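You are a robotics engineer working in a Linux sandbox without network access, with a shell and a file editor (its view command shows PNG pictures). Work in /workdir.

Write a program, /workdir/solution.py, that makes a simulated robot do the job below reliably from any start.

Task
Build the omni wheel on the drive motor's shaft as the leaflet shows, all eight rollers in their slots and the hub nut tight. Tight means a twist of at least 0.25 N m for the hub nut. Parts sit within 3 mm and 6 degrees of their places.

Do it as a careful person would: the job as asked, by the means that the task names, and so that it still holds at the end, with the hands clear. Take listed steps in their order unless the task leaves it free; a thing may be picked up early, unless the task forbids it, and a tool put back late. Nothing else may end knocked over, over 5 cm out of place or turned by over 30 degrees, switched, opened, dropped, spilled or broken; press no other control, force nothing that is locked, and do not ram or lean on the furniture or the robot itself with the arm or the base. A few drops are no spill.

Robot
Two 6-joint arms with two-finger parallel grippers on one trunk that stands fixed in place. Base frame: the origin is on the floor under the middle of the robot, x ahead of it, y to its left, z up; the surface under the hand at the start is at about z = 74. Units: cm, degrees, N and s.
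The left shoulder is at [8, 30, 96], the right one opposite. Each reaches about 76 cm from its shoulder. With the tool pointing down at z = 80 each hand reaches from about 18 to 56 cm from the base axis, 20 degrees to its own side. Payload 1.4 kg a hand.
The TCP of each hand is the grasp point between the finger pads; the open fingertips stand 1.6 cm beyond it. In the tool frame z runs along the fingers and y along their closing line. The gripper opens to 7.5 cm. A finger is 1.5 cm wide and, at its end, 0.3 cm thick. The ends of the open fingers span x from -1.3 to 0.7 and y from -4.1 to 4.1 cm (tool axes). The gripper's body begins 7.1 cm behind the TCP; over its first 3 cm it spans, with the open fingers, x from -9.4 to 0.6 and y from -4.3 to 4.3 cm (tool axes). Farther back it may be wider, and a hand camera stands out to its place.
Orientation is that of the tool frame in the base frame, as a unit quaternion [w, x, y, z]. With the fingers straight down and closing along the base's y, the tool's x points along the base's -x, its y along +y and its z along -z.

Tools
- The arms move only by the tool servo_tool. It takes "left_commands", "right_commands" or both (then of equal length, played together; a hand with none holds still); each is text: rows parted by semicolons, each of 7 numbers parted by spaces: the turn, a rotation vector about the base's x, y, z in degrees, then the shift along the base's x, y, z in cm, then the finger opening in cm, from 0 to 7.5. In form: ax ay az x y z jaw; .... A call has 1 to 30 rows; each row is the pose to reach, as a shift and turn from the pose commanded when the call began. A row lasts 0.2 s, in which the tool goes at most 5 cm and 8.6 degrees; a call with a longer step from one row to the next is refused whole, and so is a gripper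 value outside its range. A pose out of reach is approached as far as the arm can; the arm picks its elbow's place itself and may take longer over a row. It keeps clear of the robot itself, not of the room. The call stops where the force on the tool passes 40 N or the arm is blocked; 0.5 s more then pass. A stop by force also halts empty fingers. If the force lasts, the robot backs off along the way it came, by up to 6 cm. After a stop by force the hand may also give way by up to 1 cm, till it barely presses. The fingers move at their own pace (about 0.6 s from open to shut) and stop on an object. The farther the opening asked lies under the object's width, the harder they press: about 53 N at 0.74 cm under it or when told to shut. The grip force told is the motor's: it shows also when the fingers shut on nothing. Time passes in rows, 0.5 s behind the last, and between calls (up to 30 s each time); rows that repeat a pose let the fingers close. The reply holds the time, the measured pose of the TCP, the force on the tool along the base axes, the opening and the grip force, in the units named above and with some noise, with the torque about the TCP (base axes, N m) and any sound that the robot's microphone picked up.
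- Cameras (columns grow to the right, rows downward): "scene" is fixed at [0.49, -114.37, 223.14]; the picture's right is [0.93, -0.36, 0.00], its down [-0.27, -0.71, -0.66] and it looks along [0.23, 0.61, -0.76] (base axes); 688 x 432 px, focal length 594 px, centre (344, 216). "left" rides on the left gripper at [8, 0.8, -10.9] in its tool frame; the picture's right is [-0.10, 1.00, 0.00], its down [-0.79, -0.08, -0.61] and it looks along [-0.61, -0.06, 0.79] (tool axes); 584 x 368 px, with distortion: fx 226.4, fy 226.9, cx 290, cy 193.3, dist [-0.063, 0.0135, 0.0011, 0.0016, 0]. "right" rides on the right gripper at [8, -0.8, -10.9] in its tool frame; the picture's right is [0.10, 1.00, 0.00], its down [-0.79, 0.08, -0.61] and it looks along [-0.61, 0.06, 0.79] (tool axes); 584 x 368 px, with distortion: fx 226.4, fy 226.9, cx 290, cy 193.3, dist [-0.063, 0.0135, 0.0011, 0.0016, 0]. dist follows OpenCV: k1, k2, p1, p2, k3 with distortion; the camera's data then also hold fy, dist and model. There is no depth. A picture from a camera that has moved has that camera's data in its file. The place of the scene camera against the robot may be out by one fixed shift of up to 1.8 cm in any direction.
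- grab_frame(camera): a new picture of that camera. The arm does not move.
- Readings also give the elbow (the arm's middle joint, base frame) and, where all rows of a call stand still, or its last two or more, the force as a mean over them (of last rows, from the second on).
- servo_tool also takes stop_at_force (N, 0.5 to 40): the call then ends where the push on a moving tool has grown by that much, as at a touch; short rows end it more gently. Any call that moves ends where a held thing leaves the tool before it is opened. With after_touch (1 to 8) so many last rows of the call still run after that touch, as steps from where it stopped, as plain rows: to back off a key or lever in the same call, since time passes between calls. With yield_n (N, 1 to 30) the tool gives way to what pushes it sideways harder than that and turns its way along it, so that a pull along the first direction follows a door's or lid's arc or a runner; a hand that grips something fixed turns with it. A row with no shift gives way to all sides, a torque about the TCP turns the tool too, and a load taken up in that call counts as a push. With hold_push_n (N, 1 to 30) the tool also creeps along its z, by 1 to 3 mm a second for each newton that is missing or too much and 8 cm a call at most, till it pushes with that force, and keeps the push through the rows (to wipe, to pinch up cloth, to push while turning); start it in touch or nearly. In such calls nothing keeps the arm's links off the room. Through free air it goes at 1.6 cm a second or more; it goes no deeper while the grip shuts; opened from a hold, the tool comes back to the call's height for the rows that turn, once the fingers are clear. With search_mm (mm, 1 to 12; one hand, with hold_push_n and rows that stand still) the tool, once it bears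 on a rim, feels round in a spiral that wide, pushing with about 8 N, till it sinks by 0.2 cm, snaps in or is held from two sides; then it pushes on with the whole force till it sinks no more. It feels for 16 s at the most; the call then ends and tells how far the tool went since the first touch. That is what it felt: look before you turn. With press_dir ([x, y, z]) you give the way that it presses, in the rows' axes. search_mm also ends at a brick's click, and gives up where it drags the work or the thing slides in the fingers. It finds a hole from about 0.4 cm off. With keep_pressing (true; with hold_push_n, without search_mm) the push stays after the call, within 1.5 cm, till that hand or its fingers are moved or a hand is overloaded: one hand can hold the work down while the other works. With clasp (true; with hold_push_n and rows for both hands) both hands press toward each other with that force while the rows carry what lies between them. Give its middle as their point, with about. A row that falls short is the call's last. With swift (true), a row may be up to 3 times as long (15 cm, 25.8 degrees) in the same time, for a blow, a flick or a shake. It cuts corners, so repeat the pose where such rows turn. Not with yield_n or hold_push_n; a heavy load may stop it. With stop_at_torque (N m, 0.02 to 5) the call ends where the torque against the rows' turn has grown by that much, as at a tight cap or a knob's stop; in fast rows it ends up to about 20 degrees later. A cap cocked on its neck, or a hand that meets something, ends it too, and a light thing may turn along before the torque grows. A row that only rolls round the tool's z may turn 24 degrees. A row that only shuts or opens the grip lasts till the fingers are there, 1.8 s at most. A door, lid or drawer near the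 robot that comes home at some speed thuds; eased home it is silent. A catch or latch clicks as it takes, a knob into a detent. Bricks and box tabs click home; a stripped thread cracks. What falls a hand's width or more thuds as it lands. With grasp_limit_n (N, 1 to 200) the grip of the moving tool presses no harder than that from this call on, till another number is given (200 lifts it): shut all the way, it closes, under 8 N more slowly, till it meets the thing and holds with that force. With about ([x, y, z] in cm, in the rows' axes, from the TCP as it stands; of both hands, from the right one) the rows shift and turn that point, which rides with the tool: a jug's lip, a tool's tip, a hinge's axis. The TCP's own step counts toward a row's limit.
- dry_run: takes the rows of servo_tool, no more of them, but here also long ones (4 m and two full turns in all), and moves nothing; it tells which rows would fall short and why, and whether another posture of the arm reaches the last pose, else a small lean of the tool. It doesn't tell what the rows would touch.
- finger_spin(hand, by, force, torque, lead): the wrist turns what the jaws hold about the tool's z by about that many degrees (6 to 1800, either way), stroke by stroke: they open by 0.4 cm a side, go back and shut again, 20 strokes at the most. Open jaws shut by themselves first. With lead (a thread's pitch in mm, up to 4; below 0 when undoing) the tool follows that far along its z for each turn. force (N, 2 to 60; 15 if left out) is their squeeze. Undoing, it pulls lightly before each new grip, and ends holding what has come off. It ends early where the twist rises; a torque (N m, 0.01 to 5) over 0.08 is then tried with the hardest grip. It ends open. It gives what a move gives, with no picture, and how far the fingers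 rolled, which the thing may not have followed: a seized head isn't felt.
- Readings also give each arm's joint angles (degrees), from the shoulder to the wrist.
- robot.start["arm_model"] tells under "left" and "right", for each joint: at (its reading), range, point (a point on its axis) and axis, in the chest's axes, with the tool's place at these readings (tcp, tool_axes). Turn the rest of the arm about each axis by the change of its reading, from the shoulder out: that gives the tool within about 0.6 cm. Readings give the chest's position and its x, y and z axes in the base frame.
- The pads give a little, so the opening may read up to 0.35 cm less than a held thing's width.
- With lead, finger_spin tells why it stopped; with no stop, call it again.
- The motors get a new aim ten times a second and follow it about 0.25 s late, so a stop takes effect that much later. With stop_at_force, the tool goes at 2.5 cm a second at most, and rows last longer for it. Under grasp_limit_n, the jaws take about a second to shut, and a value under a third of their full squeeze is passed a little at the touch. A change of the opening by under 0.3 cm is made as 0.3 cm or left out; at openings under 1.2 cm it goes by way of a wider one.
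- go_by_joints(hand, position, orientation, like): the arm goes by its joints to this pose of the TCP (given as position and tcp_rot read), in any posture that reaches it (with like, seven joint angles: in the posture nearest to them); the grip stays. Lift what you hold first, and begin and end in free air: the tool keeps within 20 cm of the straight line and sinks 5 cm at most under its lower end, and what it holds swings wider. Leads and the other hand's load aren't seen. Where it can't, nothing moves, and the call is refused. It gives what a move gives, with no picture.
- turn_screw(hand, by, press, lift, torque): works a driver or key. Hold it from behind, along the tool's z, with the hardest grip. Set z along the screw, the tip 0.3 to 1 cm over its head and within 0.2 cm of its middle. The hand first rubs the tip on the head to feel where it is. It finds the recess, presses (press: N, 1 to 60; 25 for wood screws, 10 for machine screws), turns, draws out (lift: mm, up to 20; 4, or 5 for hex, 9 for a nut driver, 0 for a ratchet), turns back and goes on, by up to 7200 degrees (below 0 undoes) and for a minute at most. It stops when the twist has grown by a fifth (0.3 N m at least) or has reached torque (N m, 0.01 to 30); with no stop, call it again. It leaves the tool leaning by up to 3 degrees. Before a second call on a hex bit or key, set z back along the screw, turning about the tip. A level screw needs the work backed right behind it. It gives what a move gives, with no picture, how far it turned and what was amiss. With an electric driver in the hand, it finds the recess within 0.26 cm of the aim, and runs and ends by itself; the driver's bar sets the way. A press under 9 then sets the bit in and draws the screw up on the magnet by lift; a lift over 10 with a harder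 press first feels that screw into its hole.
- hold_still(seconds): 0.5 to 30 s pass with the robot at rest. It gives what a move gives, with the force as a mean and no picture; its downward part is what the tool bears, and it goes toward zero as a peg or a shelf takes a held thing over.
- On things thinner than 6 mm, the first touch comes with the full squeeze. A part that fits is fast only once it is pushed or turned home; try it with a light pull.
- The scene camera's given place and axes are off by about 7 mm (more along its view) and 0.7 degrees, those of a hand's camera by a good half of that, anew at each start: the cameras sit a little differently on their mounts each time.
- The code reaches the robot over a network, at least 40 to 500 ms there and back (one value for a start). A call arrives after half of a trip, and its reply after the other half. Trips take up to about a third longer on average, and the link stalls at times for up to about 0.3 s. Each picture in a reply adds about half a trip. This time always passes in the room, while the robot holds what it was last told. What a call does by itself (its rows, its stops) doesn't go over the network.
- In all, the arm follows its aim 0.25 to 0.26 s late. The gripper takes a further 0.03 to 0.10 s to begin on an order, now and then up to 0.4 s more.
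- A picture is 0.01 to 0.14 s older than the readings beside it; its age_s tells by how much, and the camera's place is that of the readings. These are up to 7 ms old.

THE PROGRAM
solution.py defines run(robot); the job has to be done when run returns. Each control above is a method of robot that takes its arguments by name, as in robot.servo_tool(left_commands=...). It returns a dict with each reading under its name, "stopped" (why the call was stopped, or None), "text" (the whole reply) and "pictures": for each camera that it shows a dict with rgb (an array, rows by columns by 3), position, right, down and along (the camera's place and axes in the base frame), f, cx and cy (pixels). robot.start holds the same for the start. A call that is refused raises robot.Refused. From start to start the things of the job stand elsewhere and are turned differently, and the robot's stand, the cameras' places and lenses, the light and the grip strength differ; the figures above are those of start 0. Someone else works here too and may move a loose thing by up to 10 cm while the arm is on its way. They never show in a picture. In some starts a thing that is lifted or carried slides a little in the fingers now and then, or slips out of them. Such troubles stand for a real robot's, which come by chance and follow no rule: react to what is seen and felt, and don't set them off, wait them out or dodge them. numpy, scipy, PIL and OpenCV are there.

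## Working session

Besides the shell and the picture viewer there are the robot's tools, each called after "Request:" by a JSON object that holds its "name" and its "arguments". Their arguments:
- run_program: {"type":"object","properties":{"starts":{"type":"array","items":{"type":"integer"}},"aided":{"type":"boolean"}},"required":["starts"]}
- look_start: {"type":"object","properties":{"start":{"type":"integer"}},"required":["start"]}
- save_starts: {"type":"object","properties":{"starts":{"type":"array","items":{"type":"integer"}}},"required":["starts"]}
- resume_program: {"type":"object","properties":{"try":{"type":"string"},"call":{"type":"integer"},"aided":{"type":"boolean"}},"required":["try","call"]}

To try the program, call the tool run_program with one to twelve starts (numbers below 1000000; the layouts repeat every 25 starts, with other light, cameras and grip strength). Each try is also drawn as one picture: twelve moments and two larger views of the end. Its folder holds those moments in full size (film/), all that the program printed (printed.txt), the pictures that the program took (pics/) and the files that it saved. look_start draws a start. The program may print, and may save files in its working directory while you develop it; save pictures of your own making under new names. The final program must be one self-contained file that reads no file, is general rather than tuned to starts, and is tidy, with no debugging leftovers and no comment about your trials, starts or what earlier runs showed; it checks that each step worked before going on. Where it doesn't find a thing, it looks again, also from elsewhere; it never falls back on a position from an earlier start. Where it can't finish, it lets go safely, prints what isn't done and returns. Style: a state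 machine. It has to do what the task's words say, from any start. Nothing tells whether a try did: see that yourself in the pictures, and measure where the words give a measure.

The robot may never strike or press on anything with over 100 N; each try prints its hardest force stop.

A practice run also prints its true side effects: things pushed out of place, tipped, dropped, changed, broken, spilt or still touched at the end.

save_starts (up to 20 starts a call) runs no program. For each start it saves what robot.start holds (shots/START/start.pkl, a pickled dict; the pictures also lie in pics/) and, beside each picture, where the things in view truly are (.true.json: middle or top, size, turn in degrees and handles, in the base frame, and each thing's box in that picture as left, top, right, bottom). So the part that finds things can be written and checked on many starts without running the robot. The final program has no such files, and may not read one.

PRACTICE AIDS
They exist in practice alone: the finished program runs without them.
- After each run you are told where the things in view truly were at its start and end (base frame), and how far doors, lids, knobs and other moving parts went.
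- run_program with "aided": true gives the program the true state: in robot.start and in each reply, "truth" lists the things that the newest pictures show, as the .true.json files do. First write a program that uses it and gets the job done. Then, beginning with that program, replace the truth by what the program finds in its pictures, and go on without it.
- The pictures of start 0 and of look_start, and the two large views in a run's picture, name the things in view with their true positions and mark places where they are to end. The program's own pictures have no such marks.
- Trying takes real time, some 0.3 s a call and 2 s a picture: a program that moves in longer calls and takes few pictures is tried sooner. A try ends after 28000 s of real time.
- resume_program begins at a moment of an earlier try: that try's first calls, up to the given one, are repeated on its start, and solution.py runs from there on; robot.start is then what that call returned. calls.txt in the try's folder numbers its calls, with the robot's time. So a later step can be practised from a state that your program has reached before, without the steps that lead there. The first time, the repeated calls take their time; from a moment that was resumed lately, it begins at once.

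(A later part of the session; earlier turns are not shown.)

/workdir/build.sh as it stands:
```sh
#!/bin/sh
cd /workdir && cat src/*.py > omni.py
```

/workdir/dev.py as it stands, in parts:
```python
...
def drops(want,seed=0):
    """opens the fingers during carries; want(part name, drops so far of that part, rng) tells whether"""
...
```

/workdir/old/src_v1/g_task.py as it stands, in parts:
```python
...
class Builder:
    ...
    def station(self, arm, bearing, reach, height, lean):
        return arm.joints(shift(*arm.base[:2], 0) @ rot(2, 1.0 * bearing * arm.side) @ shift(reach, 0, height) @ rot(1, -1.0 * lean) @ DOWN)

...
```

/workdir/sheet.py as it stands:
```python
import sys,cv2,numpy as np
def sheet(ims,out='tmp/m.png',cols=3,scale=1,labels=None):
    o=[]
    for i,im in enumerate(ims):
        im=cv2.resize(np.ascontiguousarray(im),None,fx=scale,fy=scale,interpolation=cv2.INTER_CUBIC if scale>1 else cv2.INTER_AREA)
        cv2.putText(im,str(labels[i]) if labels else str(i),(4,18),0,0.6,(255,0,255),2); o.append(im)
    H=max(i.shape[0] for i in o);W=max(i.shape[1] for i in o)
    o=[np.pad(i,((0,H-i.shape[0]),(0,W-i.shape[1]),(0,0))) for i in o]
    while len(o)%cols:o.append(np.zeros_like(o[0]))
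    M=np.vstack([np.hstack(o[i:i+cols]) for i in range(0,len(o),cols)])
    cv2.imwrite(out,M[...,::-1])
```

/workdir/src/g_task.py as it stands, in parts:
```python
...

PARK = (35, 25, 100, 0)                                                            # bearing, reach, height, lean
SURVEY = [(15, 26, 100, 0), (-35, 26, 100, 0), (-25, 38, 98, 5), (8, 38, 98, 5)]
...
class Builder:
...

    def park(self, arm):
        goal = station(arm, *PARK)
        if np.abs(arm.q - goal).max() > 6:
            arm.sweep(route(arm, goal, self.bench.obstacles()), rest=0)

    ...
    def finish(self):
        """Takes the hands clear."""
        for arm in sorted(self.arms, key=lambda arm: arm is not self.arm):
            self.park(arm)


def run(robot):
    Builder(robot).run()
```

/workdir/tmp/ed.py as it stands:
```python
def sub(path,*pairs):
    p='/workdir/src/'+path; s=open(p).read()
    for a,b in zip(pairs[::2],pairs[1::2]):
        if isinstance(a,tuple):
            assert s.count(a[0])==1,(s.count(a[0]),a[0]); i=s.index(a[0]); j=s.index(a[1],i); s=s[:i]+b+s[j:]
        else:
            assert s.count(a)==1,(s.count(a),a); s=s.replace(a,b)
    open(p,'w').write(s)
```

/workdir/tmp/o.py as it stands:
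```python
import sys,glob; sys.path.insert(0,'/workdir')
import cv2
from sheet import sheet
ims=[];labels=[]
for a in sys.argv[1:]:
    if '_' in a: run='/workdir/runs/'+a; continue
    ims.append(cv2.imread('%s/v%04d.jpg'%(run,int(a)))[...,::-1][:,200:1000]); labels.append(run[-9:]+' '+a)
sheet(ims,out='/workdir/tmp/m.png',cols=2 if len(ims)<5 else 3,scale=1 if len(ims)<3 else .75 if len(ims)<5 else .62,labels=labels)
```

```bash
cd /workdir && cat > solution.py <<'E'
import sys
sys.path.insert(0,'/workdir')
import dev
def run(robot): dev.run(robot,'/workdir/runs/048_start124/s0275_choose.pkl')
E
awk '/CHOOSE @7[0-9]/{p=1} p' runs/048_start123/dev.txt | head -48 | cut -c1-150; grep -B32 -A8 "SETBACK 311" runs/048_start136/dev.txt | cut -c1-150
```

```text
CHOOSE @76 t=130
 job right roller [54.45 -34.45 76.13] -> roller 1 cost 10.7 lean 25 roll 0
FETCH @76 t=130
   sweep 77 f[0.6, 0.7, 0.6] w3.83 tw0.08
   sweep 78 f[-1.7, 0.5, 0.0] w3.61 tw0.06
   fit 79 cradle q0.95 n256 e251 b-0.01 [-0.26 1.02 -0.04 -0.21 -0.23 -0.19] 
   fit 79 roller q0.94 n23 e19 b0.17 [0.05 0.01 -0.48 -0.04 -0.00 -0.01] 
   glide 80 f[-1.9, 0.3, 0.5] w3.61 tw-0.01
   fit 81 cradle q0.92 n263 e251 b-0.09 [-0.14 0.03 -0.05 0.00 0.05 -0.00] 
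   fit 81 roller q0.89 n24 e18 b0.12 [-0.12 -0.01 -0.45 -0.04 -0.00 -0.02] 
   trim 81 f[-1.9, 0.3, 0.5] w3.61 tw-0.01
   glide 82 f[0.9, -0.3, -0.2] w3.61 tw0.04
   trim 83 f[-0.9, 1.0, 0.9] w3.61 tw0.02
   shut 84 f[-1.2, 1.2, -0.3] w2.42 tw0.01
   glide 85 f[0.1, 0.7, -1.9] w2.42 tw-0.02
   fit 86 roller q0.79 n28 e17 b-0.25 [0.17 -0.01 -0.11 -0.01 -0.07 -0.12] 
CARRY @86 t=161
** SETBACK 86 the roller cannot be seated as it is held
RECOVER @86 t=161
   relax 87 f[0.3, 0.4, 0.1] w2.42 tw0.02
   glide 88 f[0.4, -0.3, -1.3] w2.42 tw0.00
PUT_DOWN @90 t=166
   fit 91 roller q1.00 n27 e22 b-0.16 [-0.01 -0.01 0.00 -0.00 -0.01 -0.01] 
   sweep 92 f[0.5, -0.4, 0.1] w2.42 tw-0.04
   bear 93 f[-2.6, -1.3, 7.5] w2.42 tw-0.06
   relax 94 f[-0.4, -0.2, 1.6] w2.42 tw0.02
   let_go 95 f[-0.3, 0.7, -0.5] w3.63 tw-0.01
   glide 96 f[0.0, -0.6, -1.5] w3.63 tw-0.01
   fit 97 roller q1.00 n45 e30 b0.11 [0.00 0.19 -0.05 0.19 0.22 0.19] 
CHOOSE @97 t=180
 job left roller [42.58 36.63 76.13] -> roller 1 cost 11.7 lean 25 roll 0
FETCH @97 t=180
   sweep 98 f[0.7, -0.1, -0.7] w3.63 tw-0.03
   sweep 99 f[-0.4, 0.1, 1.4] w3.52 tw0.01
   fit 100 cradle q0.94 n241 e180 b0.11 [-0.09 0.99 0.25 -0.06 0.26 -0.20] 
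   fit 100 roller q0.82 n23 e8 b0.08 [1.01 0.08 1.62 -0.01 -0.01 0.02] 
   glide 101 f[0.3, 0.3, 0.8] w3.52 tw-0.04
   fit 102 cradle q0.94 n246 e189 b0.06 [-0.14 0.06 0.05 0.00 -0.03 -0.04] 
   fit 102 roller q0.85 n25 e14 b0.02 [-0.89 -0.07 -0.06 -0.03 0.00 0.03] 
   trim 102 f[0.3, 0.3, 0.8] w3.52 tw-0.04
   glide 103 f[0.0, -0.2, 0.6] w3.52 tw0.00
   trim 103 f[0.0, -0.2, 0.6] w3.52 tw0.00
   shut 104 f[-0.3, -0.6, 3.8] w2.42 tw-0.04
   glide 105 f[0.2, 0.1, -1.6] w2.42 tw0.00
   fit 106 roller q0.96 n28 e22 b-0.08 [-1.28 -0.05 -0.19 -0.01 -0.07 0.02] 
CARRY @106 t=208
   sweep 108 off[-0.04 0.04 3.81] rot[-0.04 -0.11 0.84] f[-3.5, 2.6, -1.0] w2.42 tw0.01
   fit 109 roller q0.92 n26 e18 b-0.17 [-0.64 0.01 -0.17 -0.00 -0.03 0.04] 
   glide 305 f[-0.2, 0.3, -1.7] w3.14 tw-0.05
   fit 306 slotted half q0.87 n454 e278 b0.05 [1.16 1.21 -0.24 0.14 -0.09 0.11] 
   fit 306 roller q0.84 n38 e22 b0.04 [-0.51 0.48 -0.51 0.01 0.00 0.02] 
   seated roller 4 True [-0.01 0.01 0.02]
CHOOSE @306 t=670
INSPECT @306 t=670
   sweep 307 f[3.7, -1.5, 0.3] w3.14 tw-0.01
   fit 308 slotted half q0.86 n496 e303 b-0.02 [-0.09 -0.09 0.12 0.28 0.16 0.12] 
   fit 308 slotted half q0.92 n240 e189 b-0.10 [-0.14 -0.04 -0.12 -0.02 0.00 0.03] 
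   seated half True [-0.02 0.00 0.03]
   fit 308 roller q0.97 n20 e11 b0.00 [0.73 0.02 0.47 0.03 0.02 -0.04] 
   seated roller 1 True [0.02 -0.03 -0.04]
   fit 308 roller q0.93 n25 e13 b0.14 [-0.38 0.36 -0.58 -0.03 0.07 0.07] 
   seated roller 8 True [0.03 0.07 0.07]
   fit 308 roller q0.91 n25 e13 b-0.12 [-0.01 0.37 0.07 0.01 0.02 0.02] 
   seated roller 7 True [0.01 0.02 0.02]
   fit 308 roller q0.83 n49 e24 b-0.15 [0.38 0.02 0.22 -0.01 -0.02 0.10] 
   seated roller 5 True [0.02 -0.01 0.10]
   fit 308 roller q0.85 n35 e22 b-0.11 [-0.27 -0.27 -0.59 0.03 0.01 0.02] 
   seated roller 6 True [0.01 0.03 0.02]
   fit 308 roller q0.94 n29 e17 b-0.06 [-0.89 -0.93 -0.16 -0.03 -0.05 0.07] 
   seated roller 2 True [-0.02 0.06 0.07]
   fit 308 roller q0.81 n40 e19 b0.02 [-0.04 1.90 -0.03 -0.04 -0.01 0.02] x2
   seated roller 3 True [0.04 0.01 0.02]
   fit 308 roller q0.82 n35 e16 b0.07 [-2.84 2.72 -0.18 0.05 0.02 -0.06] 
   seated roller 4 True [-0.05 0.02 -0.06]
CHOOSE @308 t=675
 job right cover [61.07 -6.76 74.00] -> cover cost 0.8 lean 30 roll 0
FETCH @308 t=675
   sweep 309 f[1.6, 1.4, 1.4] w3.14 tw0.01
   sweep 310 f[0.1, 0.8, -0.1] w6.62 tw0.01
   fit 311 cover q0.95 n297 e228 b-0.01 [0.01 1.24 -0.16 0.72 -0.29 -0.18] 
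** SETBACK 311 the right arm cannot reach there
RECOVER @311 t=688
   relax 312 f[2.1, 0.3, -1.1] w6.62 tw0.03
   glide 313 f[-0.1, -0.4, -0.9] w6.62 tw0.02
CHOOSE @315 t=695
 job right cover [61.79 -7.04 73.82] -> cover cost 3.6 lean 35 roll 0
FETCH @315 t=695
   sweep 316 f[0.0, -0.2, 0.4] w6.62 tw0.03
   fit 317 cover q0.92 n298 e224 b0.03 [-0.06 -0.02 0.52 -0.64 0.15 -0.06] 
```

Request:
{"name": "resume_program", "arguments": {"try": "048_start124", "call": 275}}

```text
start 124: the program ran to its end; ended at 1134 s after 238 calls; force stops 0; side effects: none; picture: runs/049_start124/film.png
truly, at the start (base frame, cm): slotted wheel half middle [59.2, 13.9, 75.4], turned -139.0 degrees; wheel cover middle [57.1, -16.6, 74.9], turned 137.0 degrees; roller middle [36.7, 35.3, 76.1], turned -115.0 degrees; roller middle [40.9, 33.3, 76.1], turned -115.0 degrees; roller middle [45.1, 31.4, 76.1], turned -115.0 degrees; roller middle [49.2, 29.4, 76.1], turned -115.0 degrees; roller middle [40.4, -35.1, 76.1], turned -119.0 degrees; roller middle [44.4, -37.4, 76.1], turned -119.0 degrees; roller middle [48.4, -39.6, 76.1], turned -119.0 degrees; roller middle [52.5, -41.8, 76.1], turned -119.0 degrees; hub nut middle [34.3, -12.8, 74.9], turned 132.0 degrees; roller cradle middle [43.0, 32.3, 75.1], turned -115.0 degrees; roller cradle middle [46.5, -38.5, 75.1], turned -119.0 degrees
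truly, at the end (base frame, cm): slotted wheel half middle [49.5, -5.0, 83.2], turned 180.0 degrees; wheel cover middle [49.5, -5.0, 83.9], turned 90.0 degrees; roller middle [45.3, -0.7, 82.6], turned -135.0 degrees; roller middle [53.8, -0.7, 82.6], turned 135.0 degrees; roller middle [49.5, 1.0, 82.6], turned -180.0 degrees; roller middle [43.5, -4.9, 82.6], turned 90.0 degrees; roller middle [45.3, -9.2, 82.6], turned 135.0 degrees; roller middle [49.5, -11.0, 82.6], turned 180.0 degrees; roller middle [53.7, -9.3, 82.6], turned -136.0 degrees; roller middle [55.5, -5.0, 82.6], turned -90.0 degrees; roller cradle middle [46.4, -38.5, 75.1], turned -119.0 degrees; roller cradle middle [42.8, 32.5, 75.1], turned -116.0 degrees
The wheel is built and its nut is tight.
half:0/0/0 roller:1/1/1 cover:1/1/1 nut:4/1/1 real 204 s
```

```bash
cd /workdir && awk '/job .* hub nut/{p=1} p' runs/049_start124/dev.txt | grep -v "fit .* \(slotted\|hub\)" | head -75 | cut -c1-150; head -22 runs/049_start124/dev.txt | cut -c1-150
```

```text
 job right hub nut [34.78 -13.34 74.00] -> nut cost 0.0 lean 15 roll 0
FETCH @333 t=653
   sweep 334 f[-0.8, -0.9, 0.4] w6.48 tw0.01
   glide 336 f[0.3, -0.3, 1.1] w6.48 tw-0.02
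   trim 337 f[0.3, -0.3, 1.1] w6.48 tw-0.02
   glide 338 f[0.6, 0.4, 3.0] w6.48 tw0.01
   trim 339 f[-1.7, -0.7, 4.9] w6.48 tw0.03
   shut 340 f[-0.1, 0.7, 3.9] w4.56 tw-0.02
   glide 341 f[-0.7, -0.4, -2.1] w4.56 tw0.00
CARRY @342 t=667
   sweep 343 off[-0.16 0.06 4.24] rot[0.16 0.24 -0.00] f[-3.2, -2.6, -1.0] w4.56 tw0.01
   => seen off[-0.29 0.10 4.49] rot[-0.00 0.54 -0.24] f[-3.2, -2.6, -1.0] w4.56 tw0.01
SEAT @344 t=671
   glide 345 off[-0.30 -0.12 2.58] rot[6.41 -6.64 0.32] f[1.9, 2.3, -1.1] w4.56 tw-0.04
   => seen off[-0.19 0.00 2.01] rot[6.73 -5.08 0.43] f[1.9, 2.3, -1.1] w4.56 tw-0.04
   glide 347 off[0.07 -0.42 2.66] rot[6.37 -7.05 0.10] f[1.8, 1.8, -0.8] w4.56 tw-0.01
   trim 350 off[-0.08 -0.17 2.57] rot[6.32 -7.20 0.54] f[2.2, 1.2, -0.4] w4.56 tw0.00
   => seen off[-0.07 -0.19 2.54] rot[6.35 -7.22 0.51] f[2.2, 1.2, -0.4] w4.56 tw0.00
   dip 352 off[-0.16 -0.23 1.92] rot[6.13 -6.81 0.52] f[-1.4, -1.8, 3.5] w4.56 tw-0.02
   bear 353 off[-0.02 -0.07 1.88] rot[3.39 -3.48 0.52] f[-3.2, -2.1, 4.0] w4.56 tw0.01
   ENTER False
   relax 354 off[0.02 -0.09 2.04] rot[3.31 -3.58 0.46] f[-0.1, 0.1, 1.7] w4.56 tw0.02
   glide 355 off[-0.07 -0.14 2.06] rot[3.27 -3.50 0.46] f[-1.5, -0.6, -1.1] w4.56 tw-0.04
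   glide 356 off[-0.19 0.22 2.40] rot[-5.87 -6.55 0.08] f[-3.2, -1.8, -0.1] w4.56 tw0.06
   => seen off[-0.23 0.10 2.52] rot[-6.04 -6.28 0.75] f[-3.2, -1.8, -0.1] w4.56 tw0.06
   trim 359 off[-0.15 0.33 2.58] rot[-5.94 -6.79 0.57] f[-1.8, -2.2, -1.0] w4.56 tw0.01
   => seen off[-0.06 0.40 2.58] rot[-5.85 -7.22 0.31] f[-1.8, -2.2, -1.0] w4.56 tw0.01
   dip 361 off[0.01 0.42 2.03] rot[-6.07 -6.99 0.32] f[-1.8, -1.6, 1.0] w4.56 tw0.05
   bear 362 off[0.18 0.30 1.98] rot[-2.64 -3.97 0.20] f[-3.8, -0.3, 3.6] w4.56 tw-0.02
   ENTER False
   relax 363 off[0.22 0.33 2.14] rot[-2.56 -4.10 0.20] f[-0.6, -0.2, 0.7] w4.56 tw0.03
   glide 364 off[0.04 0.23 2.32] rot[-2.81 -3.63 0.23] f[-2.2, -1.2, -0.5] w4.56 tw0.06
   glide 365 off[-0.18 -0.17 2.56] rot[6.95 -6.96 0.38] f[2.0, 1.4, -0.9] w4.56 tw0.00
   => seen off[-0.23 -0.12 2.41] rot[7.10 -6.74 0.06] f[2.0, 1.4, -0.9] w4.56 tw0.00
   trim 368 off[-0.14 -0.24 2.38] rot[7.12 -6.74 -0.12] f[2.4, 1.8, -1.2] w4.56 tw-0.01
   => seen off[-0.15 -0.23 2.40] rot[7.24 -6.77 0.10] f[2.4, 1.8, -1.2] w4.56 tw-0.01
   dip 370 off[-0.17 -0.28 1.89] rot[7.15 -6.62 0.07] f[-0.9, -0.4, 3.3] w4.56 tw-0.02
   bear 371 off[0.03 0.03 1.90] rot[3.45 -3.71 -0.01] f[-1.8, -2.3, 2.9] w4.56 tw0.06
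   ENTER False
   relax 372 off[0.07 0.06 2.04] rot[3.46 -3.73 -0.01] f[0.2, 0.4, -0.2] w4.56 tw-0.04
   glide 373 off[0.03 0.04 2.46] rot[3.41 -3.64 -0.01] f[-1.7, -1.4, -1.8] w4.56 tw0.00
   glide 374 off[-0.09 0.41 2.64] rot[-5.74 -7.02 -0.20] f[-2.4, -3.2, -1.1] w4.56 tw0.01
   => seen off[-0.10 0.29 2.72] rot[-6.11 -6.97 0.18] f[-2.4, -3.2, -1.1] w4.56 tw0.01
   dip 376 off[-0.23 0.21 2.03] rot[-6.67 -6.25 0.20] f[-1.4, -1.6, -0.4] w4.56 tw-0.02
   bear 377 off[-0.16 -0.17 0.98] rot[-3.54 -2.48 -0.12] f[-2.3, -1.0, 0.9] w4.56 tw0.01
   ENTER True
   bear 378 off[-0.20 -0.10 0.78] rot[-1.42 -0.30 0.18] f[-4.0, -1.4, 3.8] w4.56 tw-0.05
   => seen off[-0.16 -0.03 0.88] rot[-0.90 0.12 -0.02] f[-4.0, -1.4, 3.8] w4.56 tw-0.05
   PRESS True
RELEASE @379 t=734
   relax 380 f[-0.9, 0.5, -0.3] w4.56 tw-0.05
   let_go 381 f[0.1, -0.7, -1.2] w6.36 tw-0.03
   glide 382 f[-0.6, -0.9, -1.0] w6.36 tw0.00
   seated nut True [-0.10 0.00 0.83]
CHOOSE @383 t=740
REACH_NUT @383 t=740
   sweep 384 f[-2.6, -1.2, -1.0] w6.36 tw0.01
STROKE @385 t=745
   glide 386 f[3.3, 1.7, 0.0] w6.36 tw-0.01
   trim 389 f[1.5, 1.6, -0.3] w6.36 tw0.02
   shut 390 f[3.6, 1.4, 0.8] w4.75 tw-0.03
   relax 392 f[-1.0, -1.6, -0.7] w4.75 tw0.02
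   let_go 393 f[-1.1, -0.9, 0.0] w6.36 tw0.03
   sweep 395 f[-4.2, -1.1, -0.2] w6.36 tw0.00
STROKE @396 t=774
   trim 398 f[-0.6, 0.8, 0.5] w6.36 tw0.02
   shut 399 f[-0.4, 0.9, 1.6] w4.75 tw-0.05
   relax 401 f[2.9, 1.7, 0.1] w4.75 tw-0.01
   let_go 402 f[-0.8, -0.1, -0.4] w6.43 tw-0.02
   sweep 404 f[-2.9, -2.3, -1.4] w6.43 tw-0.03
STROKE @405 t=800
   trim 405 f[-2.9, -2.3, -1.4] w6.43 tw-0.03
   shut 406 f[-2.9, -1.3, 0.2] w4.70 tw-0.01
   relax 408 f[0.8, 1.2, 0.9] w4.70 tw-0.01
   let_go 409 f[0.3, 0.6, 0.5] w6.41 tw-0.02
CHOOSE @275 t=0
SEARCH @275 t=0
   sweep 276 f[0.0, 0.8, -1.6] w0.79 tw0.03
   fit 277 cradle q0.88 n88 e101 b0.49 [-0.39 0.09 0.09 0.31 0.00 0.08] 
   fit 277 roller q0.26 n21 e-3 b0.09 [3.13 -1.55 0.04 -6.57 3.21 -2.74] x12
   fit 277 roller q0.43 n24 e1 b0.02 [-4.66 3.97 -58.66 -0.57 -30.99 -0.93] x12
   fit 277 roller q0.51 n4 e2 b0.00 [1.33 0.50 90.17 2.27 -33.01 4.65] x24
   sweep 278 f[0.2, 0.8, 0.3] w0.79 tw-0.04
   fit 279 cradle q0.98 n141 e165 b0.36 [0.20 -0.31 -0.21 -0.26 0.01 -0.04] 
   sweep 280 f[-2.5, 0.0, 0.1] w0.79 tw0.04
   fit 281 cradle q0.83 n115 e90 b0.44 [-0.31 0.30 0.30 -0.01 -0.02 0.09] 
   fit 281 roller q0.82 n27 e12 b-0.02 [0.81 -0.21 -0.54 0.04 0.10 -0.04] 
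CHOOSE @281 t=552
 job left roller [50.11 29.22 76.21] -> roller 5 cost 0.0 lean 15 roll 0
FETCH @281 t=552
   sweep 282 f[0.4, 0.7, 0.6] w3.60 tw-0.03
   fit 283 cradle q0.96 n213 e234 b0.31 [0.33 -0.14 -0.06 -0.04 0.04 -0.15] 
   fit 283 roller q0.82 n30 e12 b0.02 [-3.21 1.51 -1.02 -0.00 0.03 -0.05] 
   glide 284 f[-0.3, -0.7, 0.4] w3.60 tw0.00
   fit 285 cradle q0.94 n221 e257 b0.21 [0.14 0.00 -0.07 0.00 -0.09 -0.02] 
   fit 285 roller q0.78 n29 e14 b0.08 [-0.41 0.37 -0.17 -0.03 -0.04 0.02] x6
   trim 285 f[-0.3, -0.7, 0.4] w3.60 tw0.00
```

View /workdir/runs/049_start124/film.png

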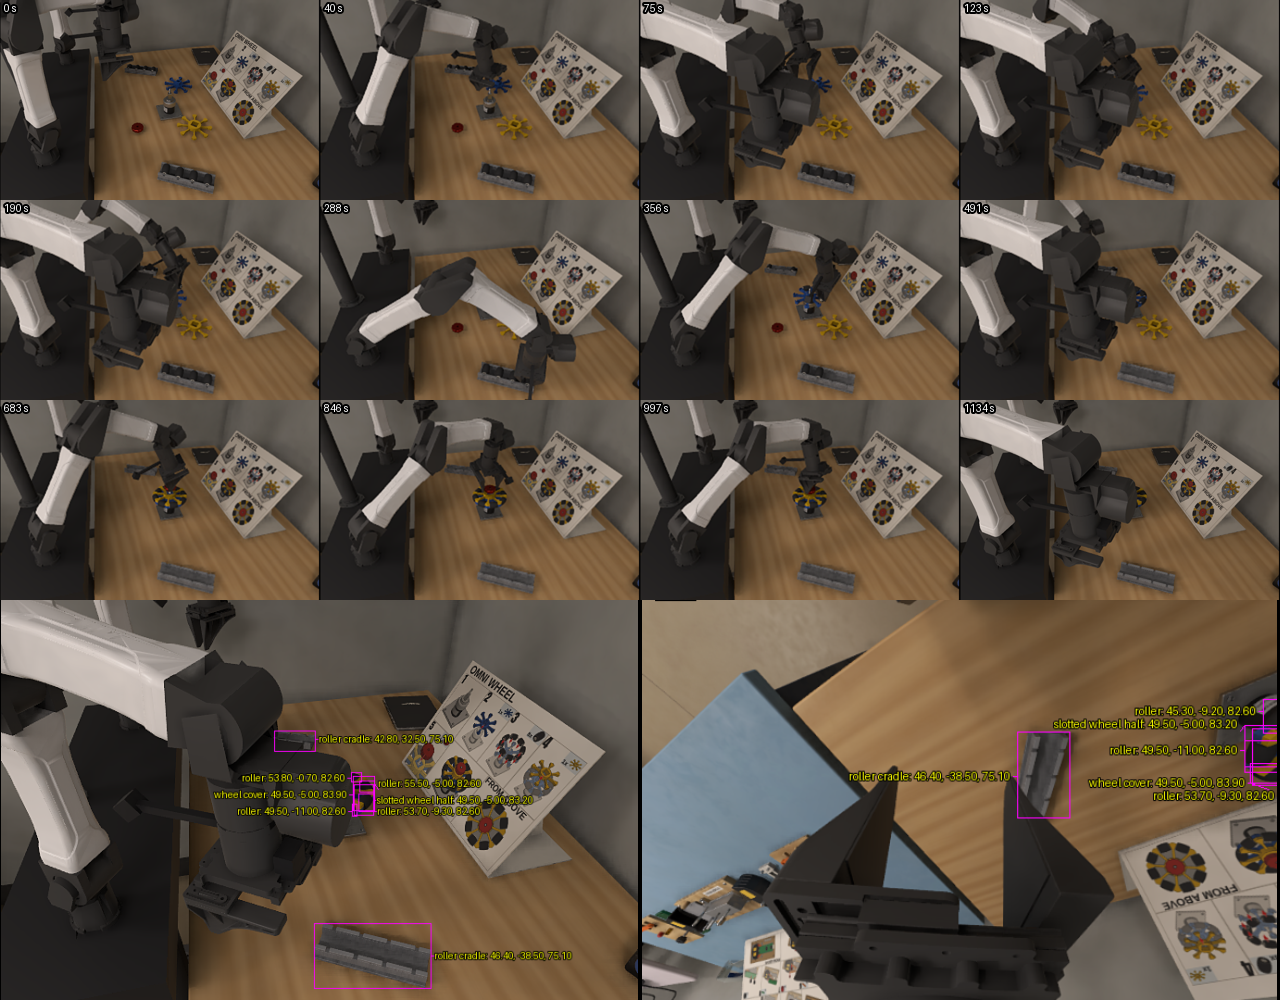

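```bash
cd /workdir/tmp && cat > e1.py <<'E'
from ed import sub
sub('g_task.py','''    def park(self, arm):
        goal = station(arm, *PARK)
''','''    def park(self, arm, place=PARK):
        goal = station(arm, *place)
''','''            self.park(arm)


def run''','''            self.park(arm, REST)


def run''','''PARK = (35, 25, 100, 0)                                                            # bearing''','''PARK, REST = (35, 25, 100, 0), (0, 25, 100, 0)                                     # bearing''')
E
python e1.py && cd .. && ./build.sh && rm -rf old/src_049 && cp -r src old/src_049 && cat > solution.py <<'E'
import sys
sys.path.insert(0,'/workdir')
import dev
def run(robot):
    dev.drops(lambda name,n,rng: name=='roller' and n==0 and rng.random()<0.45, int(abs(robot.start['pictures']['left']['rgb'].astype(int).sum())%10000))
    dev.run(robot)
E
```

```text
(no output)
```

Request:
{"name": "run_program", "arguments": {"starts": [130,131,132,133,135,137]}}

```text
start 130: the program ran to its end; ended at 1384 s after 644 calls; force stops 0; side effects: none; picture: runs/050_start130/film.png
truly, at the start (base frame, cm): slotted wheel half middle [52.2, 32.2, 75.4], turned 62.0 degrees; wheel cover middle [47.7, -2.1, 74.9], turned 111.0 degrees; roller middle [43.4, 47.1, 76.1], turned -67.0 degrees; roller middle [47.7, 48.9, 76.1], turned -67.0 degrees; roller middle [51.9, 50.7, 76.1], turned -67.0 degrees; roller middle [56.1, 52.5, 76.1], turned -67.0 degrees; roller middle [32.6, -24.8, 76.1], turned -89.0 degrees; roller middle [37.2, -24.7, 76.1], turned -89.0 degrees; roller middle [41.8, -24.6, 76.1], turned -89.0 degrees; roller middle [46.4, -24.5, 76.1], turned -89.0 degrees; hub nut middle [61.7, 4.7, 74.9], turned -139.0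 degrees; roller cradle middle [39.6, -24.6, 75.1], turned -89.0 degrees; roller cradle middle [49.8, 49.8, 75.1], turned -67.0 degrees; link middle [39.0, -71.0, 75.9], turned -90.0 degrees; parts board middle [44.7, -71.0, 74.8], turned -90.0 degrees
truly, at the end (base frame, cm): slotted wheel half middle [49.5, 15.0, 83.3], turned 0.0 degrees; wheel cover middle [47.7, -2.1, 74.9], turned 111.0 degrees; roller middle [55.5, 15.1, 82.5], turned 90.0 degrees; roller middle [53.8, 10.8, 82.7], turned -134.0 degrees; roller middle [53.7, 19.3, 82.5], turned 136.0 degrees; roller middle [55.9, 52.2, 76.4], turned -71.0 degrees; roller middle [49.4, 21.0, 82.6], turned 0.0 degrees; roller middle [38.7, -25.1, 76.4], turned -9.0 degrees; roller middle [41.6, -24.6, 76.1], turned -89.0 degrees; roller middle [46.2, -24.5, 76.1], turned -88.0 degrees; hub nut middle [61.7, 4.7, 74.9], turned -139.0 degrees; wheel leaflet middle [79.1, 11.6, 87.3], turned -91.0 degrees; roller cradle middle [49.4, 49.7, 75.1], turned -67.0 degrees; roller cradle middle [39.3, -24.7, 75.1], turned -89.0 degrees
@115 Setback: the roller slipped out of the fingers
@215 Setback: the roller slipped out of the fingers
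@318 Setback: the roller slipped out of the fingers
@405 Setback: the roller is not to be seen
@487 Setback: the roller is not to be seen
@567 Setback: the roller is not to be seen
@644 
                       ~~~~~^^
  File "/workdir/omni.py", line 1384, in run
    state = state()
  File "/workdir/dev.py", line 33, in g
    r=f(self,*a,**k); after(self,r,*a,**k); return r
  File "/workdir/omni.py", line 1468, in search
    raise Setback('the %s is not to be seen' % group[0].shape.name)
          ~~~~~~~^^^^^^^^^^^^^^^^^^^^^^^^^^^^^^^^^^^^^^^^^^^^^^^^^^
  File "/workdir/dev.py", line 106, in si
    if SEEN[-4:]==[a]*4 and 'slipped' not in a[0]: raise RuntimeError('repeats')
                                                   ^^^^^^^^^^^^^^^^^^^^^^^^^^^^^
RuntimeError: repeats

half:1/1/1 roller:4/4/4 cover:0/0/0 nut:0/0/0 real 945 s

start 131: the program ran to its end; ended at 1383 s after 593 calls; force stops 0; side effects: none; picture: runs/050_start131/film.png
truly, at the start (base frame, cm): slotted wheel half middle [30.8, 22.7, 75.4], turned -97.0 degrees; wheel cover middle [34.2, 4.1, 74.9], turned -54.0 degrees; roller middle [34.2, 48.7, 76.1], turned -103.0 degrees; roller middle [38.7, 47.7, 76.1], turned -103.0 degrees; roller middle [43.2, 46.7, 76.1], turned -103.0 degrees; roller middle [47.6, 45.7, 76.1], turned -103.0 degrees; roller middle [42.9, -27.2, 76.1], turned -77.0 degrees; roller middle [47.4, -26.2, 76.1], turned -77.0 degrees; roller middle [51.9, -25.2, 76.1], turned -77.0 degrees; roller middle [56.4, -24.2, 76.1], turned -77.0 degrees; hub nut middle [49.6, -7.4, 74.9], turned -131.0 degrees; roller cradle middle [49.7, -25.7, 75.1], turned -77.0 degrees; roller cradle middle [41.0, 47.2, 75.1], turned -103.0 degrees; parts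 board middle [39.7, -71.0, 74.8], turned -90.0 degrees; tape measure middle [83.0, -32.0, 77.3], turned -65.0 degrees
truly, at the end (base frame, cm): slotted wheel half middle [44.5, 15.0, 83.2], turned 180.0 degrees; wheel cover middle [44.5, 15.0, 83.9], turned 180.0 degrees; roller middle [50.5, 15.0, 82.6], turned 90.0 degrees; roller middle [48.8, 19.2, 82.6], turned 135.0 degrees; roller middle [40.3, 19.3, 82.6], turned -135.0 degrees; roller middle [44.5, 21.0, 82.6], turned -180.0 degrees; roller middle [48.8, 10.8, 82.6], turned 44.0 degrees; roller middle [38.5, 15.0, 82.6], turned -90.0 degrees; roller middle [44.5, 9.0, 82.6], turned 180.0 degrees; roller middle [40.2, 10.8, 82.6], turned -45.0 degrees; hub nut middle [44.5, 15.0, 85.7], turned -100.0 degrees; roller cradle middle [49.7, -25.7, 75.1], turned -77.0 degrees; roller cradle middle [40.7, 47.5, 75.1], turned -101.0 degrees
@92 Setback: the roller slipped out of the fingers
@112 Setback: the roller slipped out of the fingers
@130 Setback: the roller slipped out of the fingers
@165 Setback: the roller has moved
@250 Setback: the roller slipped out of the fingers
@383 Setback: the roller slipped out of the fingers
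The wheel is built and its nut is tight.
half:1/1/1 roller:9/8/8 cover:1/1/1 nut:1/1/1 real 827 s

start 132: the program ran to its end; ended at 985 s after 401 calls; force stops 0; side effects: none; picture: runs/050_start132/film.png
truly, at the start (base frame, cm): slotted wheel half middle [58.6, 21.1, 75.4], turned -46.0 degrees; wheel cover middle [34.1, -1.3, 74.9], turned -96.0 degrees; roller middle [49.3, 37.7, 76.1], turned -60.0 degrees; roller middle [53.3, 39.9, 76.1], turned -60.0 degrees; roller middle [57.3, 42.2, 76.1], turned -60.0 degrees; roller middle [61.3, 44.5, 76.1], turned -60.0 degrees; roller middle [44.6, -26.3, 76.1], turned -109.0 degrees; roller middle [48.9, -27.8, 76.1], turned -109.0 degrees; roller middle [53.3, -29.3, 76.1], turned -109.0 degrees; roller middle [57.6, -30.8, 76.1], turned -109.0 degrees; hub nut middle [47.2, -40.2, 74.9], turned -85.0 degrees; roller cradle middle [51.2, -28.6, 75.1], turned -109.0 degrees
truly, at the end (base frame, cm): slotted wheel half middle [49.5, 5.0, 83.2], turned -88.0 degrees; wheel cover middle [34.1, -1.3, 74.9], turned -96.0 degrees; roller middle [49.2, 37.7, 76.1], turned -60.0 degrees; roller middle [55.5, 5.2, 82.6], turned -88.0 degrees; roller middle [57.3, 42.2, 76.1], turned -60.0 degrees; roller middle [44.6, -26.3, 76.1], turned -109.0 degrees; roller middle [48.9, -27.8, 76.1], turned -109.0 degrees; roller middle [53.3, -29.3, 76.1], turned -109.0 degrees; roller middle [57.6, -30.8, 76.1], turned -109.0 degrees; hub nut middle [47.2, -40.2, 74.9], turned -85.0 degrees; wheel leaflet middle [82.1, -0.3, 87.3], turned -93.0 degrees; roller cradle middle [51.2, -28.6, 75.1], turned -109.0 degrees; roller cradle middle [55.3, 41.1, 75.1], turned -60.0 degrees
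@114 Setback: the roller slipped out of the fingers
@185 Setback: the roller is not to be seen
@255 Setback: the roller is not to be seen
@329 Setback: the roller is not to be seen
@401 
                       ~~~~~^^
  File "/workdir/omni.py", line 1384, in run
    state = state()
  File "/workdir/dev.py", line 33, in g
    r=f(self,*a,**k); after(self,r,*a,**k); return r
  File "/workdir/omni.py", line 1468, in search
    raise Setback('the %s is not to be seen' % group[0].shape.name)
          ~~~~~~~^^^^^^^^^^^^^^^^^^^^^^^^^^^^^^^^^^^^^^^^^^^^^^^^^^
  File "/workdir/dev.py", line 106, in si
    if SEEN[-4:]==[a]*4 and 'slipped' not in a[0]: raise RuntimeError('repeats')
                                                   ^^^^^^^^^^^^^^^^^^^^^^^^^^^^^
RuntimeError: repeats

half:1/1/1 roller:1/1/1 cover:0/0/0 nut:0/0/0 real 805 s

start 133: the program ran to its end; ended at 1594 s after 595 calls; force stops 0; side effects: none; picture: runs/050_start133/film.png
truly, at the start (base frame, cm): slotted wheel half middle [35.8, 14.0, 75.4], turned 80.0 degrees; wheel cover middle [47.5, -10.3, 74.9], turned 18.0 degrees; roller middle [43.4, 38.2, 76.1], turned -54.0 degrees; roller middle [47.1, 40.9, 76.1], turned -54.0 degrees; roller middle [50.9, 43.5, 76.1], turned -54.0 degrees; roller middle [54.6, 46.2, 76.1], turned -54.0 degrees; roller middle [41.0, -31.8, 76.1], turned -75.0 degrees; roller middle [45.5, -30.6, 76.1], turned -75.0 degrees; roller middle [49.9, -29.4, 76.1], turned -75.0 degrees; roller middle [54.3, -28.2, 76.1], turned -75.0 degrees; hub nut middle [62.9, -13.8, 74.9], turned -148.0 degrees; roller cradle middle [47.7, -30.0, 75.1], turned -75.0 degrees; roller cradle middle [49.0, 42.2, 75.1], turned -54.0 degrees; link middle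 [39.0, -76.0, 75.9], turned -90.0 degrees
truly, at the end (base frame, cm): slotted wheel half middle [49.5, 10.0, 83.2], turned 180.0 degrees; wheel cover middle [47.5, -10.3, 74.9], turned 18.0 degrees; roller middle [55.1, 28.5, 76.0], turned -17.0 degrees; roller middle [47.1, 40.9, 76.1], turned -54.0 degrees; roller middle [50.9, 43.5, 76.1], turned -54.0 degrees; roller middle [54.6, 46.2, 76.1], turned -54.0 degrees; roller middle [41.0, -31.8, 76.1], turned -75.0 degrees; roller middle [45.5, -30.6, 76.1], turned -75.0 degrees; roller middle [49.9, -29.4, 76.1], turned -75.0 degrees; roller middle [54.3, -28.2, 76.1], turned -75.0 degrees; hub nut middle [62.9, -13.8, 74.9], turned -148.0 degrees; roller cradle middle [49.0, 42.2, 75.1], turned -54.0 degrees; wheel leaflet middle [80.1, 18.7, 87.3], turned -82.0 degrees; roller cradle middle [47.7, -30.0, 75.1], turned -75.0 degrees; notebook middle [85.5, 56.0, 74.6], turned -8.0 degrees; parts board middle [44.7, -76.0, 74.8], turned -90.0 degrees
@93 Setback: the roller slipped out of the fingers
@223 Setback: the roller is not to be seen
@352 Setback: the roller is not to be seen
@466 Setback: the roller is not to be seen
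@595 
                       ~~~~~^^
  File "/workdir/omni.py", line 1384, in run
    state = state()
  File "/workdir/dev.py", line 33, in g
    r=f(self,*a,**k); after(self,r,*a,**k); return r
  File "/workdir/omni.py", line 1468, in search
    raise Setback('the %s is not to be seen' % group[0].shape.name)
          ~~~~~~~^^^^^^^^^^^^^^^^^^^^^^^^^^^^^^^^^^^^^^^^^^^^^^^^^^
  File "/workdir/dev.py", line 106, in si
    if SEEN[-4:]==[a]*4 and 'slipped' not in a[0]: raise RuntimeError('repeats')
                                                   ^^^^^^^^^^^^^^^^^^^^^^^^^^^^^
RuntimeError: repeats

half:2/1/1 roller:0/0/0 cover:0/0/0 nut:0/0/0 real 1015 s

start 135: the program ran to its end; ended at 1298 s after 609 calls; force stops 0; side effects: none; picture: runs/050_start135/film.png
truly, at the start (base frame, cm): slotted wheel half middle [56.3, 30.0, 75.4], turned 54.0 degrees; wheel cover middle [32.1, 2.5, 74.9], turned -69.0 degrees; roller middle [42.3, 48.0, 76.1], turned -99.0 degrees; roller middle [46.8, 47.3, 76.1], turned -99.0 degrees; roller middle [51.3, 46.6, 76.1], turned -99.0 degrees; roller middle [55.9, 45.9, 76.1], turned -99.0 degrees; roller middle [34.9, -28.8, 76.1], turned -60.0 degrees; roller middle [38.9, -26.5, 76.1], turned -60.0 degrees; roller middle [42.9, -24.2, 76.1], turned -60.0 degrees; roller middle [46.9, -22.0, 76.1], turned -60.0 degrees; hub nut middle [63.7, -9.7, 74.9], turned -166.0 degrees; roller cradle middle [41.0, -25.3, 75.1], turned -60.0 degrees
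truly, at the end (base frame, cm): slotted wheel half middle [49.5, 10.0, 83.2], turned 0.0 degrees; wheel cover middle [32.1, 2.5, 74.9], turned -69.0 degrees; roller middle [55.5, 10.0, 82.6], turned 90.0 degrees; roller middle [49.4, 16.0, 82.6], turned -180.0 degrees; roller middle [53.7, 14.3, 82.6], turned 135.0 degrees; roller middle [49.4, 4.0, 82.6], turned -179.0 degrees; roller middle [53.7, 5.8, 82.6], turned 45.0 degrees; roller middle [42.5, -24.3, 75.8], turned -132.0 degrees; roller middle [45.3, 14.3, 82.6], turned 45.0 degrees; roller middle [45.2, 5.8, 82.6], turned -45.0 degrees; hub nut middle [63.7, -9.7, 74.9], turned -166.0 degrees; roller cradle middle [40.9, -25.4, 75.1], turned -60.0 degrees; roller cradle middle [49.2, 47.0, 75.1], turned -99.0 degrees
@146 Setback: the roller slipped out of the fingers
@164 Setback: the roller slipped out of the fingers
@245 Setback: the roller is not to be seen
@263 Setback: the roller is not where it was
@293 Setback: the roller slipped out of the fingers
@312 Setback: the roller slipped out of the fingers
@466 Setback: no hand can get at the roller
@516 Setback: no hand can get at the roller
@559 Setback: no hand can get at the roller
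@609 = state()
  File "/workdir/dev.py", line 33, in g
    r=f(self,*a,**k); after(self,r,*a,**k); return r
  File "/workdir/dev.py", line 33, in g
    r=f(self,*a,**k); after(self,r,*a,**k); return r
  File "/workdir/omni.py", line 1537, in choose
    raise Setback('no hand can get at the %s' % part.shape.name)
          ~~~~~~~^^^^^^^^^^^^^^^^^^^^^^^^^^^^^^^^^^^^^^^^^^^^^^^
  File "/workdir/dev.py", line 106, in si
    if SEEN[-4:]==[a]*4 and 'slipped' not in a[0]: raise RuntimeError('repeats')
                                                   ^^^^^^^^^^^^^^^^^^^^^^^^^^^^^
RuntimeError: repeats

half:1/1/1 roller:8/7/7 cover:0/0/0 nut:0/0/0 real 912 s

start 137: the program ran to its end; ended at 1118 s after 518 calls; force stops 0; side effects: none; picture: runs/050_start137/film.png
truly, at the start (base frame, cm): slotted wheel half middle [55.2, 28.1, 75.4], turned 105.0 degrees; wheel cover middle [40.7, -8.7, 74.9], turned 53.0 degrees; roller middle [37.9, 43.3, 76.1], turned -72.0 degrees; roller middle [42.3, 44.7, 76.1], turned -72.0 degrees; roller middle [46.6, 46.2, 76.1], turned -72.0 degrees; roller middle [51.0, 47.6, 76.1], turned -72.0 degrees; roller middle [44.7, -33.6, 76.1], turned -64.0 degrees; roller middle [48.9, -31.6, 76.1], turned -64.0 degrees; roller middle [53.0, -29.6, 76.1], turned -64.0 degrees; roller middle [57.1, -27.6, 76.1], turned -64.0 degrees; hub nut middle [62.0, -4.7, 74.9], turned -95.0 degrees; roller cradle middle [51.0, -30.6, 75.1], turned -64.0 degrees; roller cradle middle [44.5, 45.5, 75.1], turned -72.0 degrees
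truly, at the end (base frame, cm): slotted wheel half middle [49.5, 10.0, 83.2], turned 90.0 degrees; wheel cover middle [40.7, -8.7, 74.9], turned 53.0 degrees; roller middle [55.5, 10.0, 82.6], turned 90.0 degrees; roller middle [47.2, 18.3, 75.3], turned 94.0 degrees; roller middle [49.5, 15.9, 82.6], turned 179.0 degrees; roller middle [53.7, 14.2, 82.6], turned 135.0 degrees; roller middle [53.8, 5.7, 82.6], turned -135.0 degrees; roller middle [49.4, 4.0, 82.6], turned 0.0 degrees; roller middle [43.5, 10.1, 82.6], turned 90.0 degrees; roller middle [45.3, 5.7, 82.6], turned -45.0 degrees; hub nut middle [62.0, -4.7, 74.9], turned -95.0 degrees; roller cradle middle [44.3, 45.4, 75.1], turned -72.0 degrees; wheel leaflet middle [81.7, 6.1, 87.3], turned -95.0 degrees; roller cradle middle [50.8, -30.7, 75.1], turned -64.0 degrees; link middle [39.0, -76.0, 75.9], turned -90.0 degrees
@104 Setback: the roller slipped out of the fingers
@168 Setback: the roller slipped out of the fingers
@324 Setback: the roller slipped out of the fingers
@357 Setback: the roller slipped out of the fingers
@381 Setback: the roller slipped out of the fingers
@477 Setback: the roller slipped out of the fingers
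@488 Setback: the roller is not where it was
@498 Setback: the roller is not where it was
@508 Setback: the roller is not where it was
@518 orkdir/dev.py", line 33, in g
    r=f(self,*a,**k); after(self,r,*a,**k); return r
  File "/workdir/omni.py", line 1547, in fetch
    self.see_part(planned)
    ~~~~~~~~~~~~~^^^^^^^^^
  File "/workdir/omni.py", line 1573, in see_part
    raise Setback('the %s is not where it was' % group[0].shape.name)
          ~~~~~~~^^^^^^^^^^^^^^^^^^^^^^^^^^^^^^^^^^^^^^^^^^^^^^^^^^^^
  File "/workdir/dev.py", line 106, in si
    if SEEN[-4:]==[a]*4 and 'slipped' not in a[0]: raise RuntimeError('repeats')
                                                   ^^^^^^^^^^^^^^^^^^^^^^^^^^^^^
RuntimeError: repeats

half:4/1/1 roller:10/8/7 cover:0/0/0 nut:0/0/0 real 699 s
```

```bash
cd /workdir && for s in 130 132 133 135 137; do echo == $s; grep -A1 "DROP\|thud" runs/050_start$s/dev.txt | grep "DROP\|thud" | tail -3 | cut -c1-120; done; grep -n "fit .* roller q\(0.[789]\|1\)" runs/050_start133/dev.txt | sed -n 5,22p | cut -c1-120; tail -22 runs/050_start137/dev.txt | head -1; grep -A14 "SETBACK 488" runs/050_start137/dev.txt | cut -c1-130; python tmp/o.py 050_start130 325 327 329 050_start133 100 102 104 050_start137 488 495 050_start135 466
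```

```text
== 130
** DROP roller [57.68 49.40 86.43]
** DROP roller [41.26 -19.22 89.64]
    !! 318 heard: thud
== 132
** DROP roller [59.61 41.16 86.86]
== 133
** DROP roller [52.63 27.40 86.25]
    !! 93 heard: thud
== 135
** DROP roller [45.92 -11.04 88.61]
    !! 293 heard: thud
** DROP roller [55.66 46.34 84.09]
== 137
** DROP roller [47.48 44.37 84.45]
** DROP roller [43.48 43.94 86.38]
    !! 477 heard: thud
107:   fit 100 roller q0.80 n7 e4 b0.02 [-4.87 -0.15 110.48 -2.19 25.82 -10.76] x12
109:   fit 100 roller q0.89 n24 e9 b0.04 [-0.95 2.87 73.56 0.06 9.12 -11.12] x6
111:   fit 100 roller q0.72 n8 e2 b0.00 [-4.87 2.22 104.05 2.65 -11.24 -11.29] x24
112:   fit 100 roller q0.78 n7 e2 b-0.01 [3.35 2.30 -121.83 3.36 -15.74 -11.49] x18
114:   fit 100 roller q0.82 n6 e4 b0.00 [-5.44 -1.40 110.85 -2.32 -47.95 -10.02] x12
122:   fit 102 roller q0.94 n27 e11 b0.16 [-2.97 2.89 105.97 -0.34 9.27 -10.87] x6
125:   fit 104 roller q0.80 n12 e4 b0.01 [4.12 4.45 -127.52 -5.50 -7.73 -10.56] x24
126:   fit 104 roller q0.80 n34 e12 b0.14 [0.69 4.60 73.46 -0.00 9.28 -11.32] x6
127:   fit 104 roller q0.74 n17 e5 b-0.05 [-4.50 2.14 118.41 -6.62 -22.81 -9.52] x24
131:   fit 104 roller q0.89 n4 e2 b-0.02 [4.74 2.39 -138.83 0.06 -25.07 -11.34] x18
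135:   fit 107 roller q0.88 n19 e9 b0.16 [-7.51 -4.04 120.15 0.04 8.83 -10.89] x18
136:   fit 107 roller q0.72 n8 e4 b0.04 [4.37 3.70 -134.72 -4.63 17.23 -9.03] x12
147:   fit 115 roller q1.00 n14 e7 b0.02 [-2.51 2.32 12.14 -0.06 0.05 0.04] x18
148:   fit 115 roller q0.71 n10 e3 b0.06 [-5.09 5.73 5.89 -7.50 5.97 1.19] x12
149:   fit 115 roller q0.86 n6 e3 b0.05 [-2.38 3.19 -8.29 -10.72 8.15 1.17] x12
158:   fit 124 roller q0.84 n4 e2 b0.01 [-1.57 1.43 -20.05 -2.42 -23.44 1.52] x18
159:   fit 124 roller q0.77 n25 e6 b-0.12 [0.20 1.72 77.94 -12.94 7.73 0.55] x12
161:   fit 124 roller q0.85 n21 e9 b0.37 [4.73 -6.98 -43.04 0.11 0.01 0.04] x6
** SETBACK 518 the roller is not where it was
** SETBACK 488 the roller is not where it was
RECOVER @488 t=1036
   relax 489 f[0.5, 0.6, 0.4] w3.60 tw0.02
   glide 490 f[0.3, -0.5, -1.9] w3.60 tw0.00
CHOOSE @492 t=1042
SEARCH @492 t=1042
   sweep 493 f[0.5, -0.1, -0.3] w3.60 tw0.02
   fit 494 roller q0.96 n28 e16 b-0.10 [-0.95 0.56 -0.40 0.27 -0.23 -0.10] x6
   fit 494 roller q0.59 n7 e-0 b-0.04 [-0.42 0.11 -63.13 2.80 -5.01 -0.05] x24
   fit 494 roller q0.64 n6 e2 b-0.01 [-2.73 1.85 -77.13 -1.38 -8.76 7.49] x24
   fit 494 roller q0.32 n1 e0 b0.02 [1.18 0.24 26.29 8.66 -9.83 0.20] x24
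   fit 494 roller q0.81 n3 e2 b0.01 [-0.02 0.45 -62.42 -2.79 -54.41 -0.24] x12
   sweep 495 f[0.0, -0.4, 1.9] w3.60 tw-0.01
   fit 496 roller q0.93 n33 e18 b-0.16 [0.92 0.04 -0.03 -0.22 0.07 0.05] 
CHOOSE @496 t=1052[ WARN:0@0.037] global loadsave.cpp:275 findDecoder imread_('/workdir/runs/050_start137/v0495.jpg'): can't open/read file: check file path/integrity
Traceback (most recent call last):
  File "/workdir/tmp/o.py", line 7, in <module>
    ims.append(cv2.imread('%s/v%04d.jpg'%(run,int(a)))[...,::-1][:,200:1000]); labels.append(run[-9:]+' '+a)
               ~~~~~~~~~~~~~~~~~~~~~~~~~~~~~~~~~~~~~~~^^^^^^^^^^
TypeError: 'NoneType' object is not subscriptable
```

```bash
cd /workdir && grep -A40 "SETBACK 318" runs/050_start130/dev.txt | grep "fit" | head -14 | cut -c1-110; grep -A8 "CHOOSE @496" runs/050_start137/dev.txt | cut -c1-110; ls runs/050_start130 | grep v032; python tmp/o.py 050_start130 327 329 050_start133 102 104 050_start137 496 498 050_start135 466 050_start132 121 123
```

```text
   fit 325 cradle q0.95 n117 e134 b0.52 [-0.11 0.42 0.34 -0.19 0.12 0.18] 
   fit 325 cradle q0.97 n31 e30 b-0.14 [-0.80 -0.36 -0.44 0.02 -0.43 -0.14] 
   fit 325 roller q0.21 n28 e-8 b-0.01 [1.41 -11.32 -43.98 11.89 -30.29 -13.63] x6
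   fit 325 roller q0.67 n26 e6 b0.19 [0.57 -5.76 -43.25 -3.95 -9.06 -11.46] x12
   fit 325 roller q0.47 n23 e0 b0.01 [2.83 -7.91 -41.55 -3.45 -6.99 -13.72] x12
   fit 325 roller q0.85 n10 e3 b0.08 [5.24 -3.11 52.58 2.06 -8.63 -12.40] x12
   fit 325 roller q0.58 n11 e2 b0.04 [10.94 -0.31 98.45 5.22 25.67 -12.77] x12
   fit 325 roller q0.75 n5 e1 b0.08 [12.39 -2.17 80.01 3.49 63.25 -13.68] x12
   fit 327 cradle q0.86 n157 e125 b0.32 [-0.08 -0.09 -0.29 0.17 0.01 0.09] 
   fit 327 roller q0.54 n26 e3 b0.14 [2.20 -5.09 -14.55 -2.78 -9.10 -11.85] x12
   fit 327 roller q0.75 n13 e4 b0.01 [9.00 -5.27 42.83 1.94 -8.86 -12.68] x12
   fit 329 cradle q0.92 n167 e196 b-0.09 [0.81 0.50 -0.07 0.01 0.11 -0.14] 
   fit 329 roller q0.47 n47 e-2 b0.21 [2.60 -7.03 -38.86 -5.54 -7.55 -10.81] x12
   fit 329 roller q0.46 n31 e-0 b-0.07 [3.01 -12.01 -39.94 -3.03 -6.50 -13.50] x12
CHOOSE @496 t=1052
 job left roller [47.50 17.47 75.25] -> roller 4 cost 4.8 lean 5 roll 3
FETCH @496 t=1052
   sweep 497 f[0.5, 1.1, 1.4] w3.60 tw0.00
   fit 498 roller q0.80 n24 e8 b-0.30 [-0.10 -0.01 -1.65 -0.10 -0.08 -0.02] x6
** SETBACK 498 the roller is not where it was
RECOVER @498 t=1064
   relax 499 f[-0.9, 0.8, 0.8] w3.60 tw0.00
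   glide 500 f[-0.1, -0.1, -1.4] w3.60 tw-0.02
v0325.jpg
v0327.jpg
v0329.jpg
```

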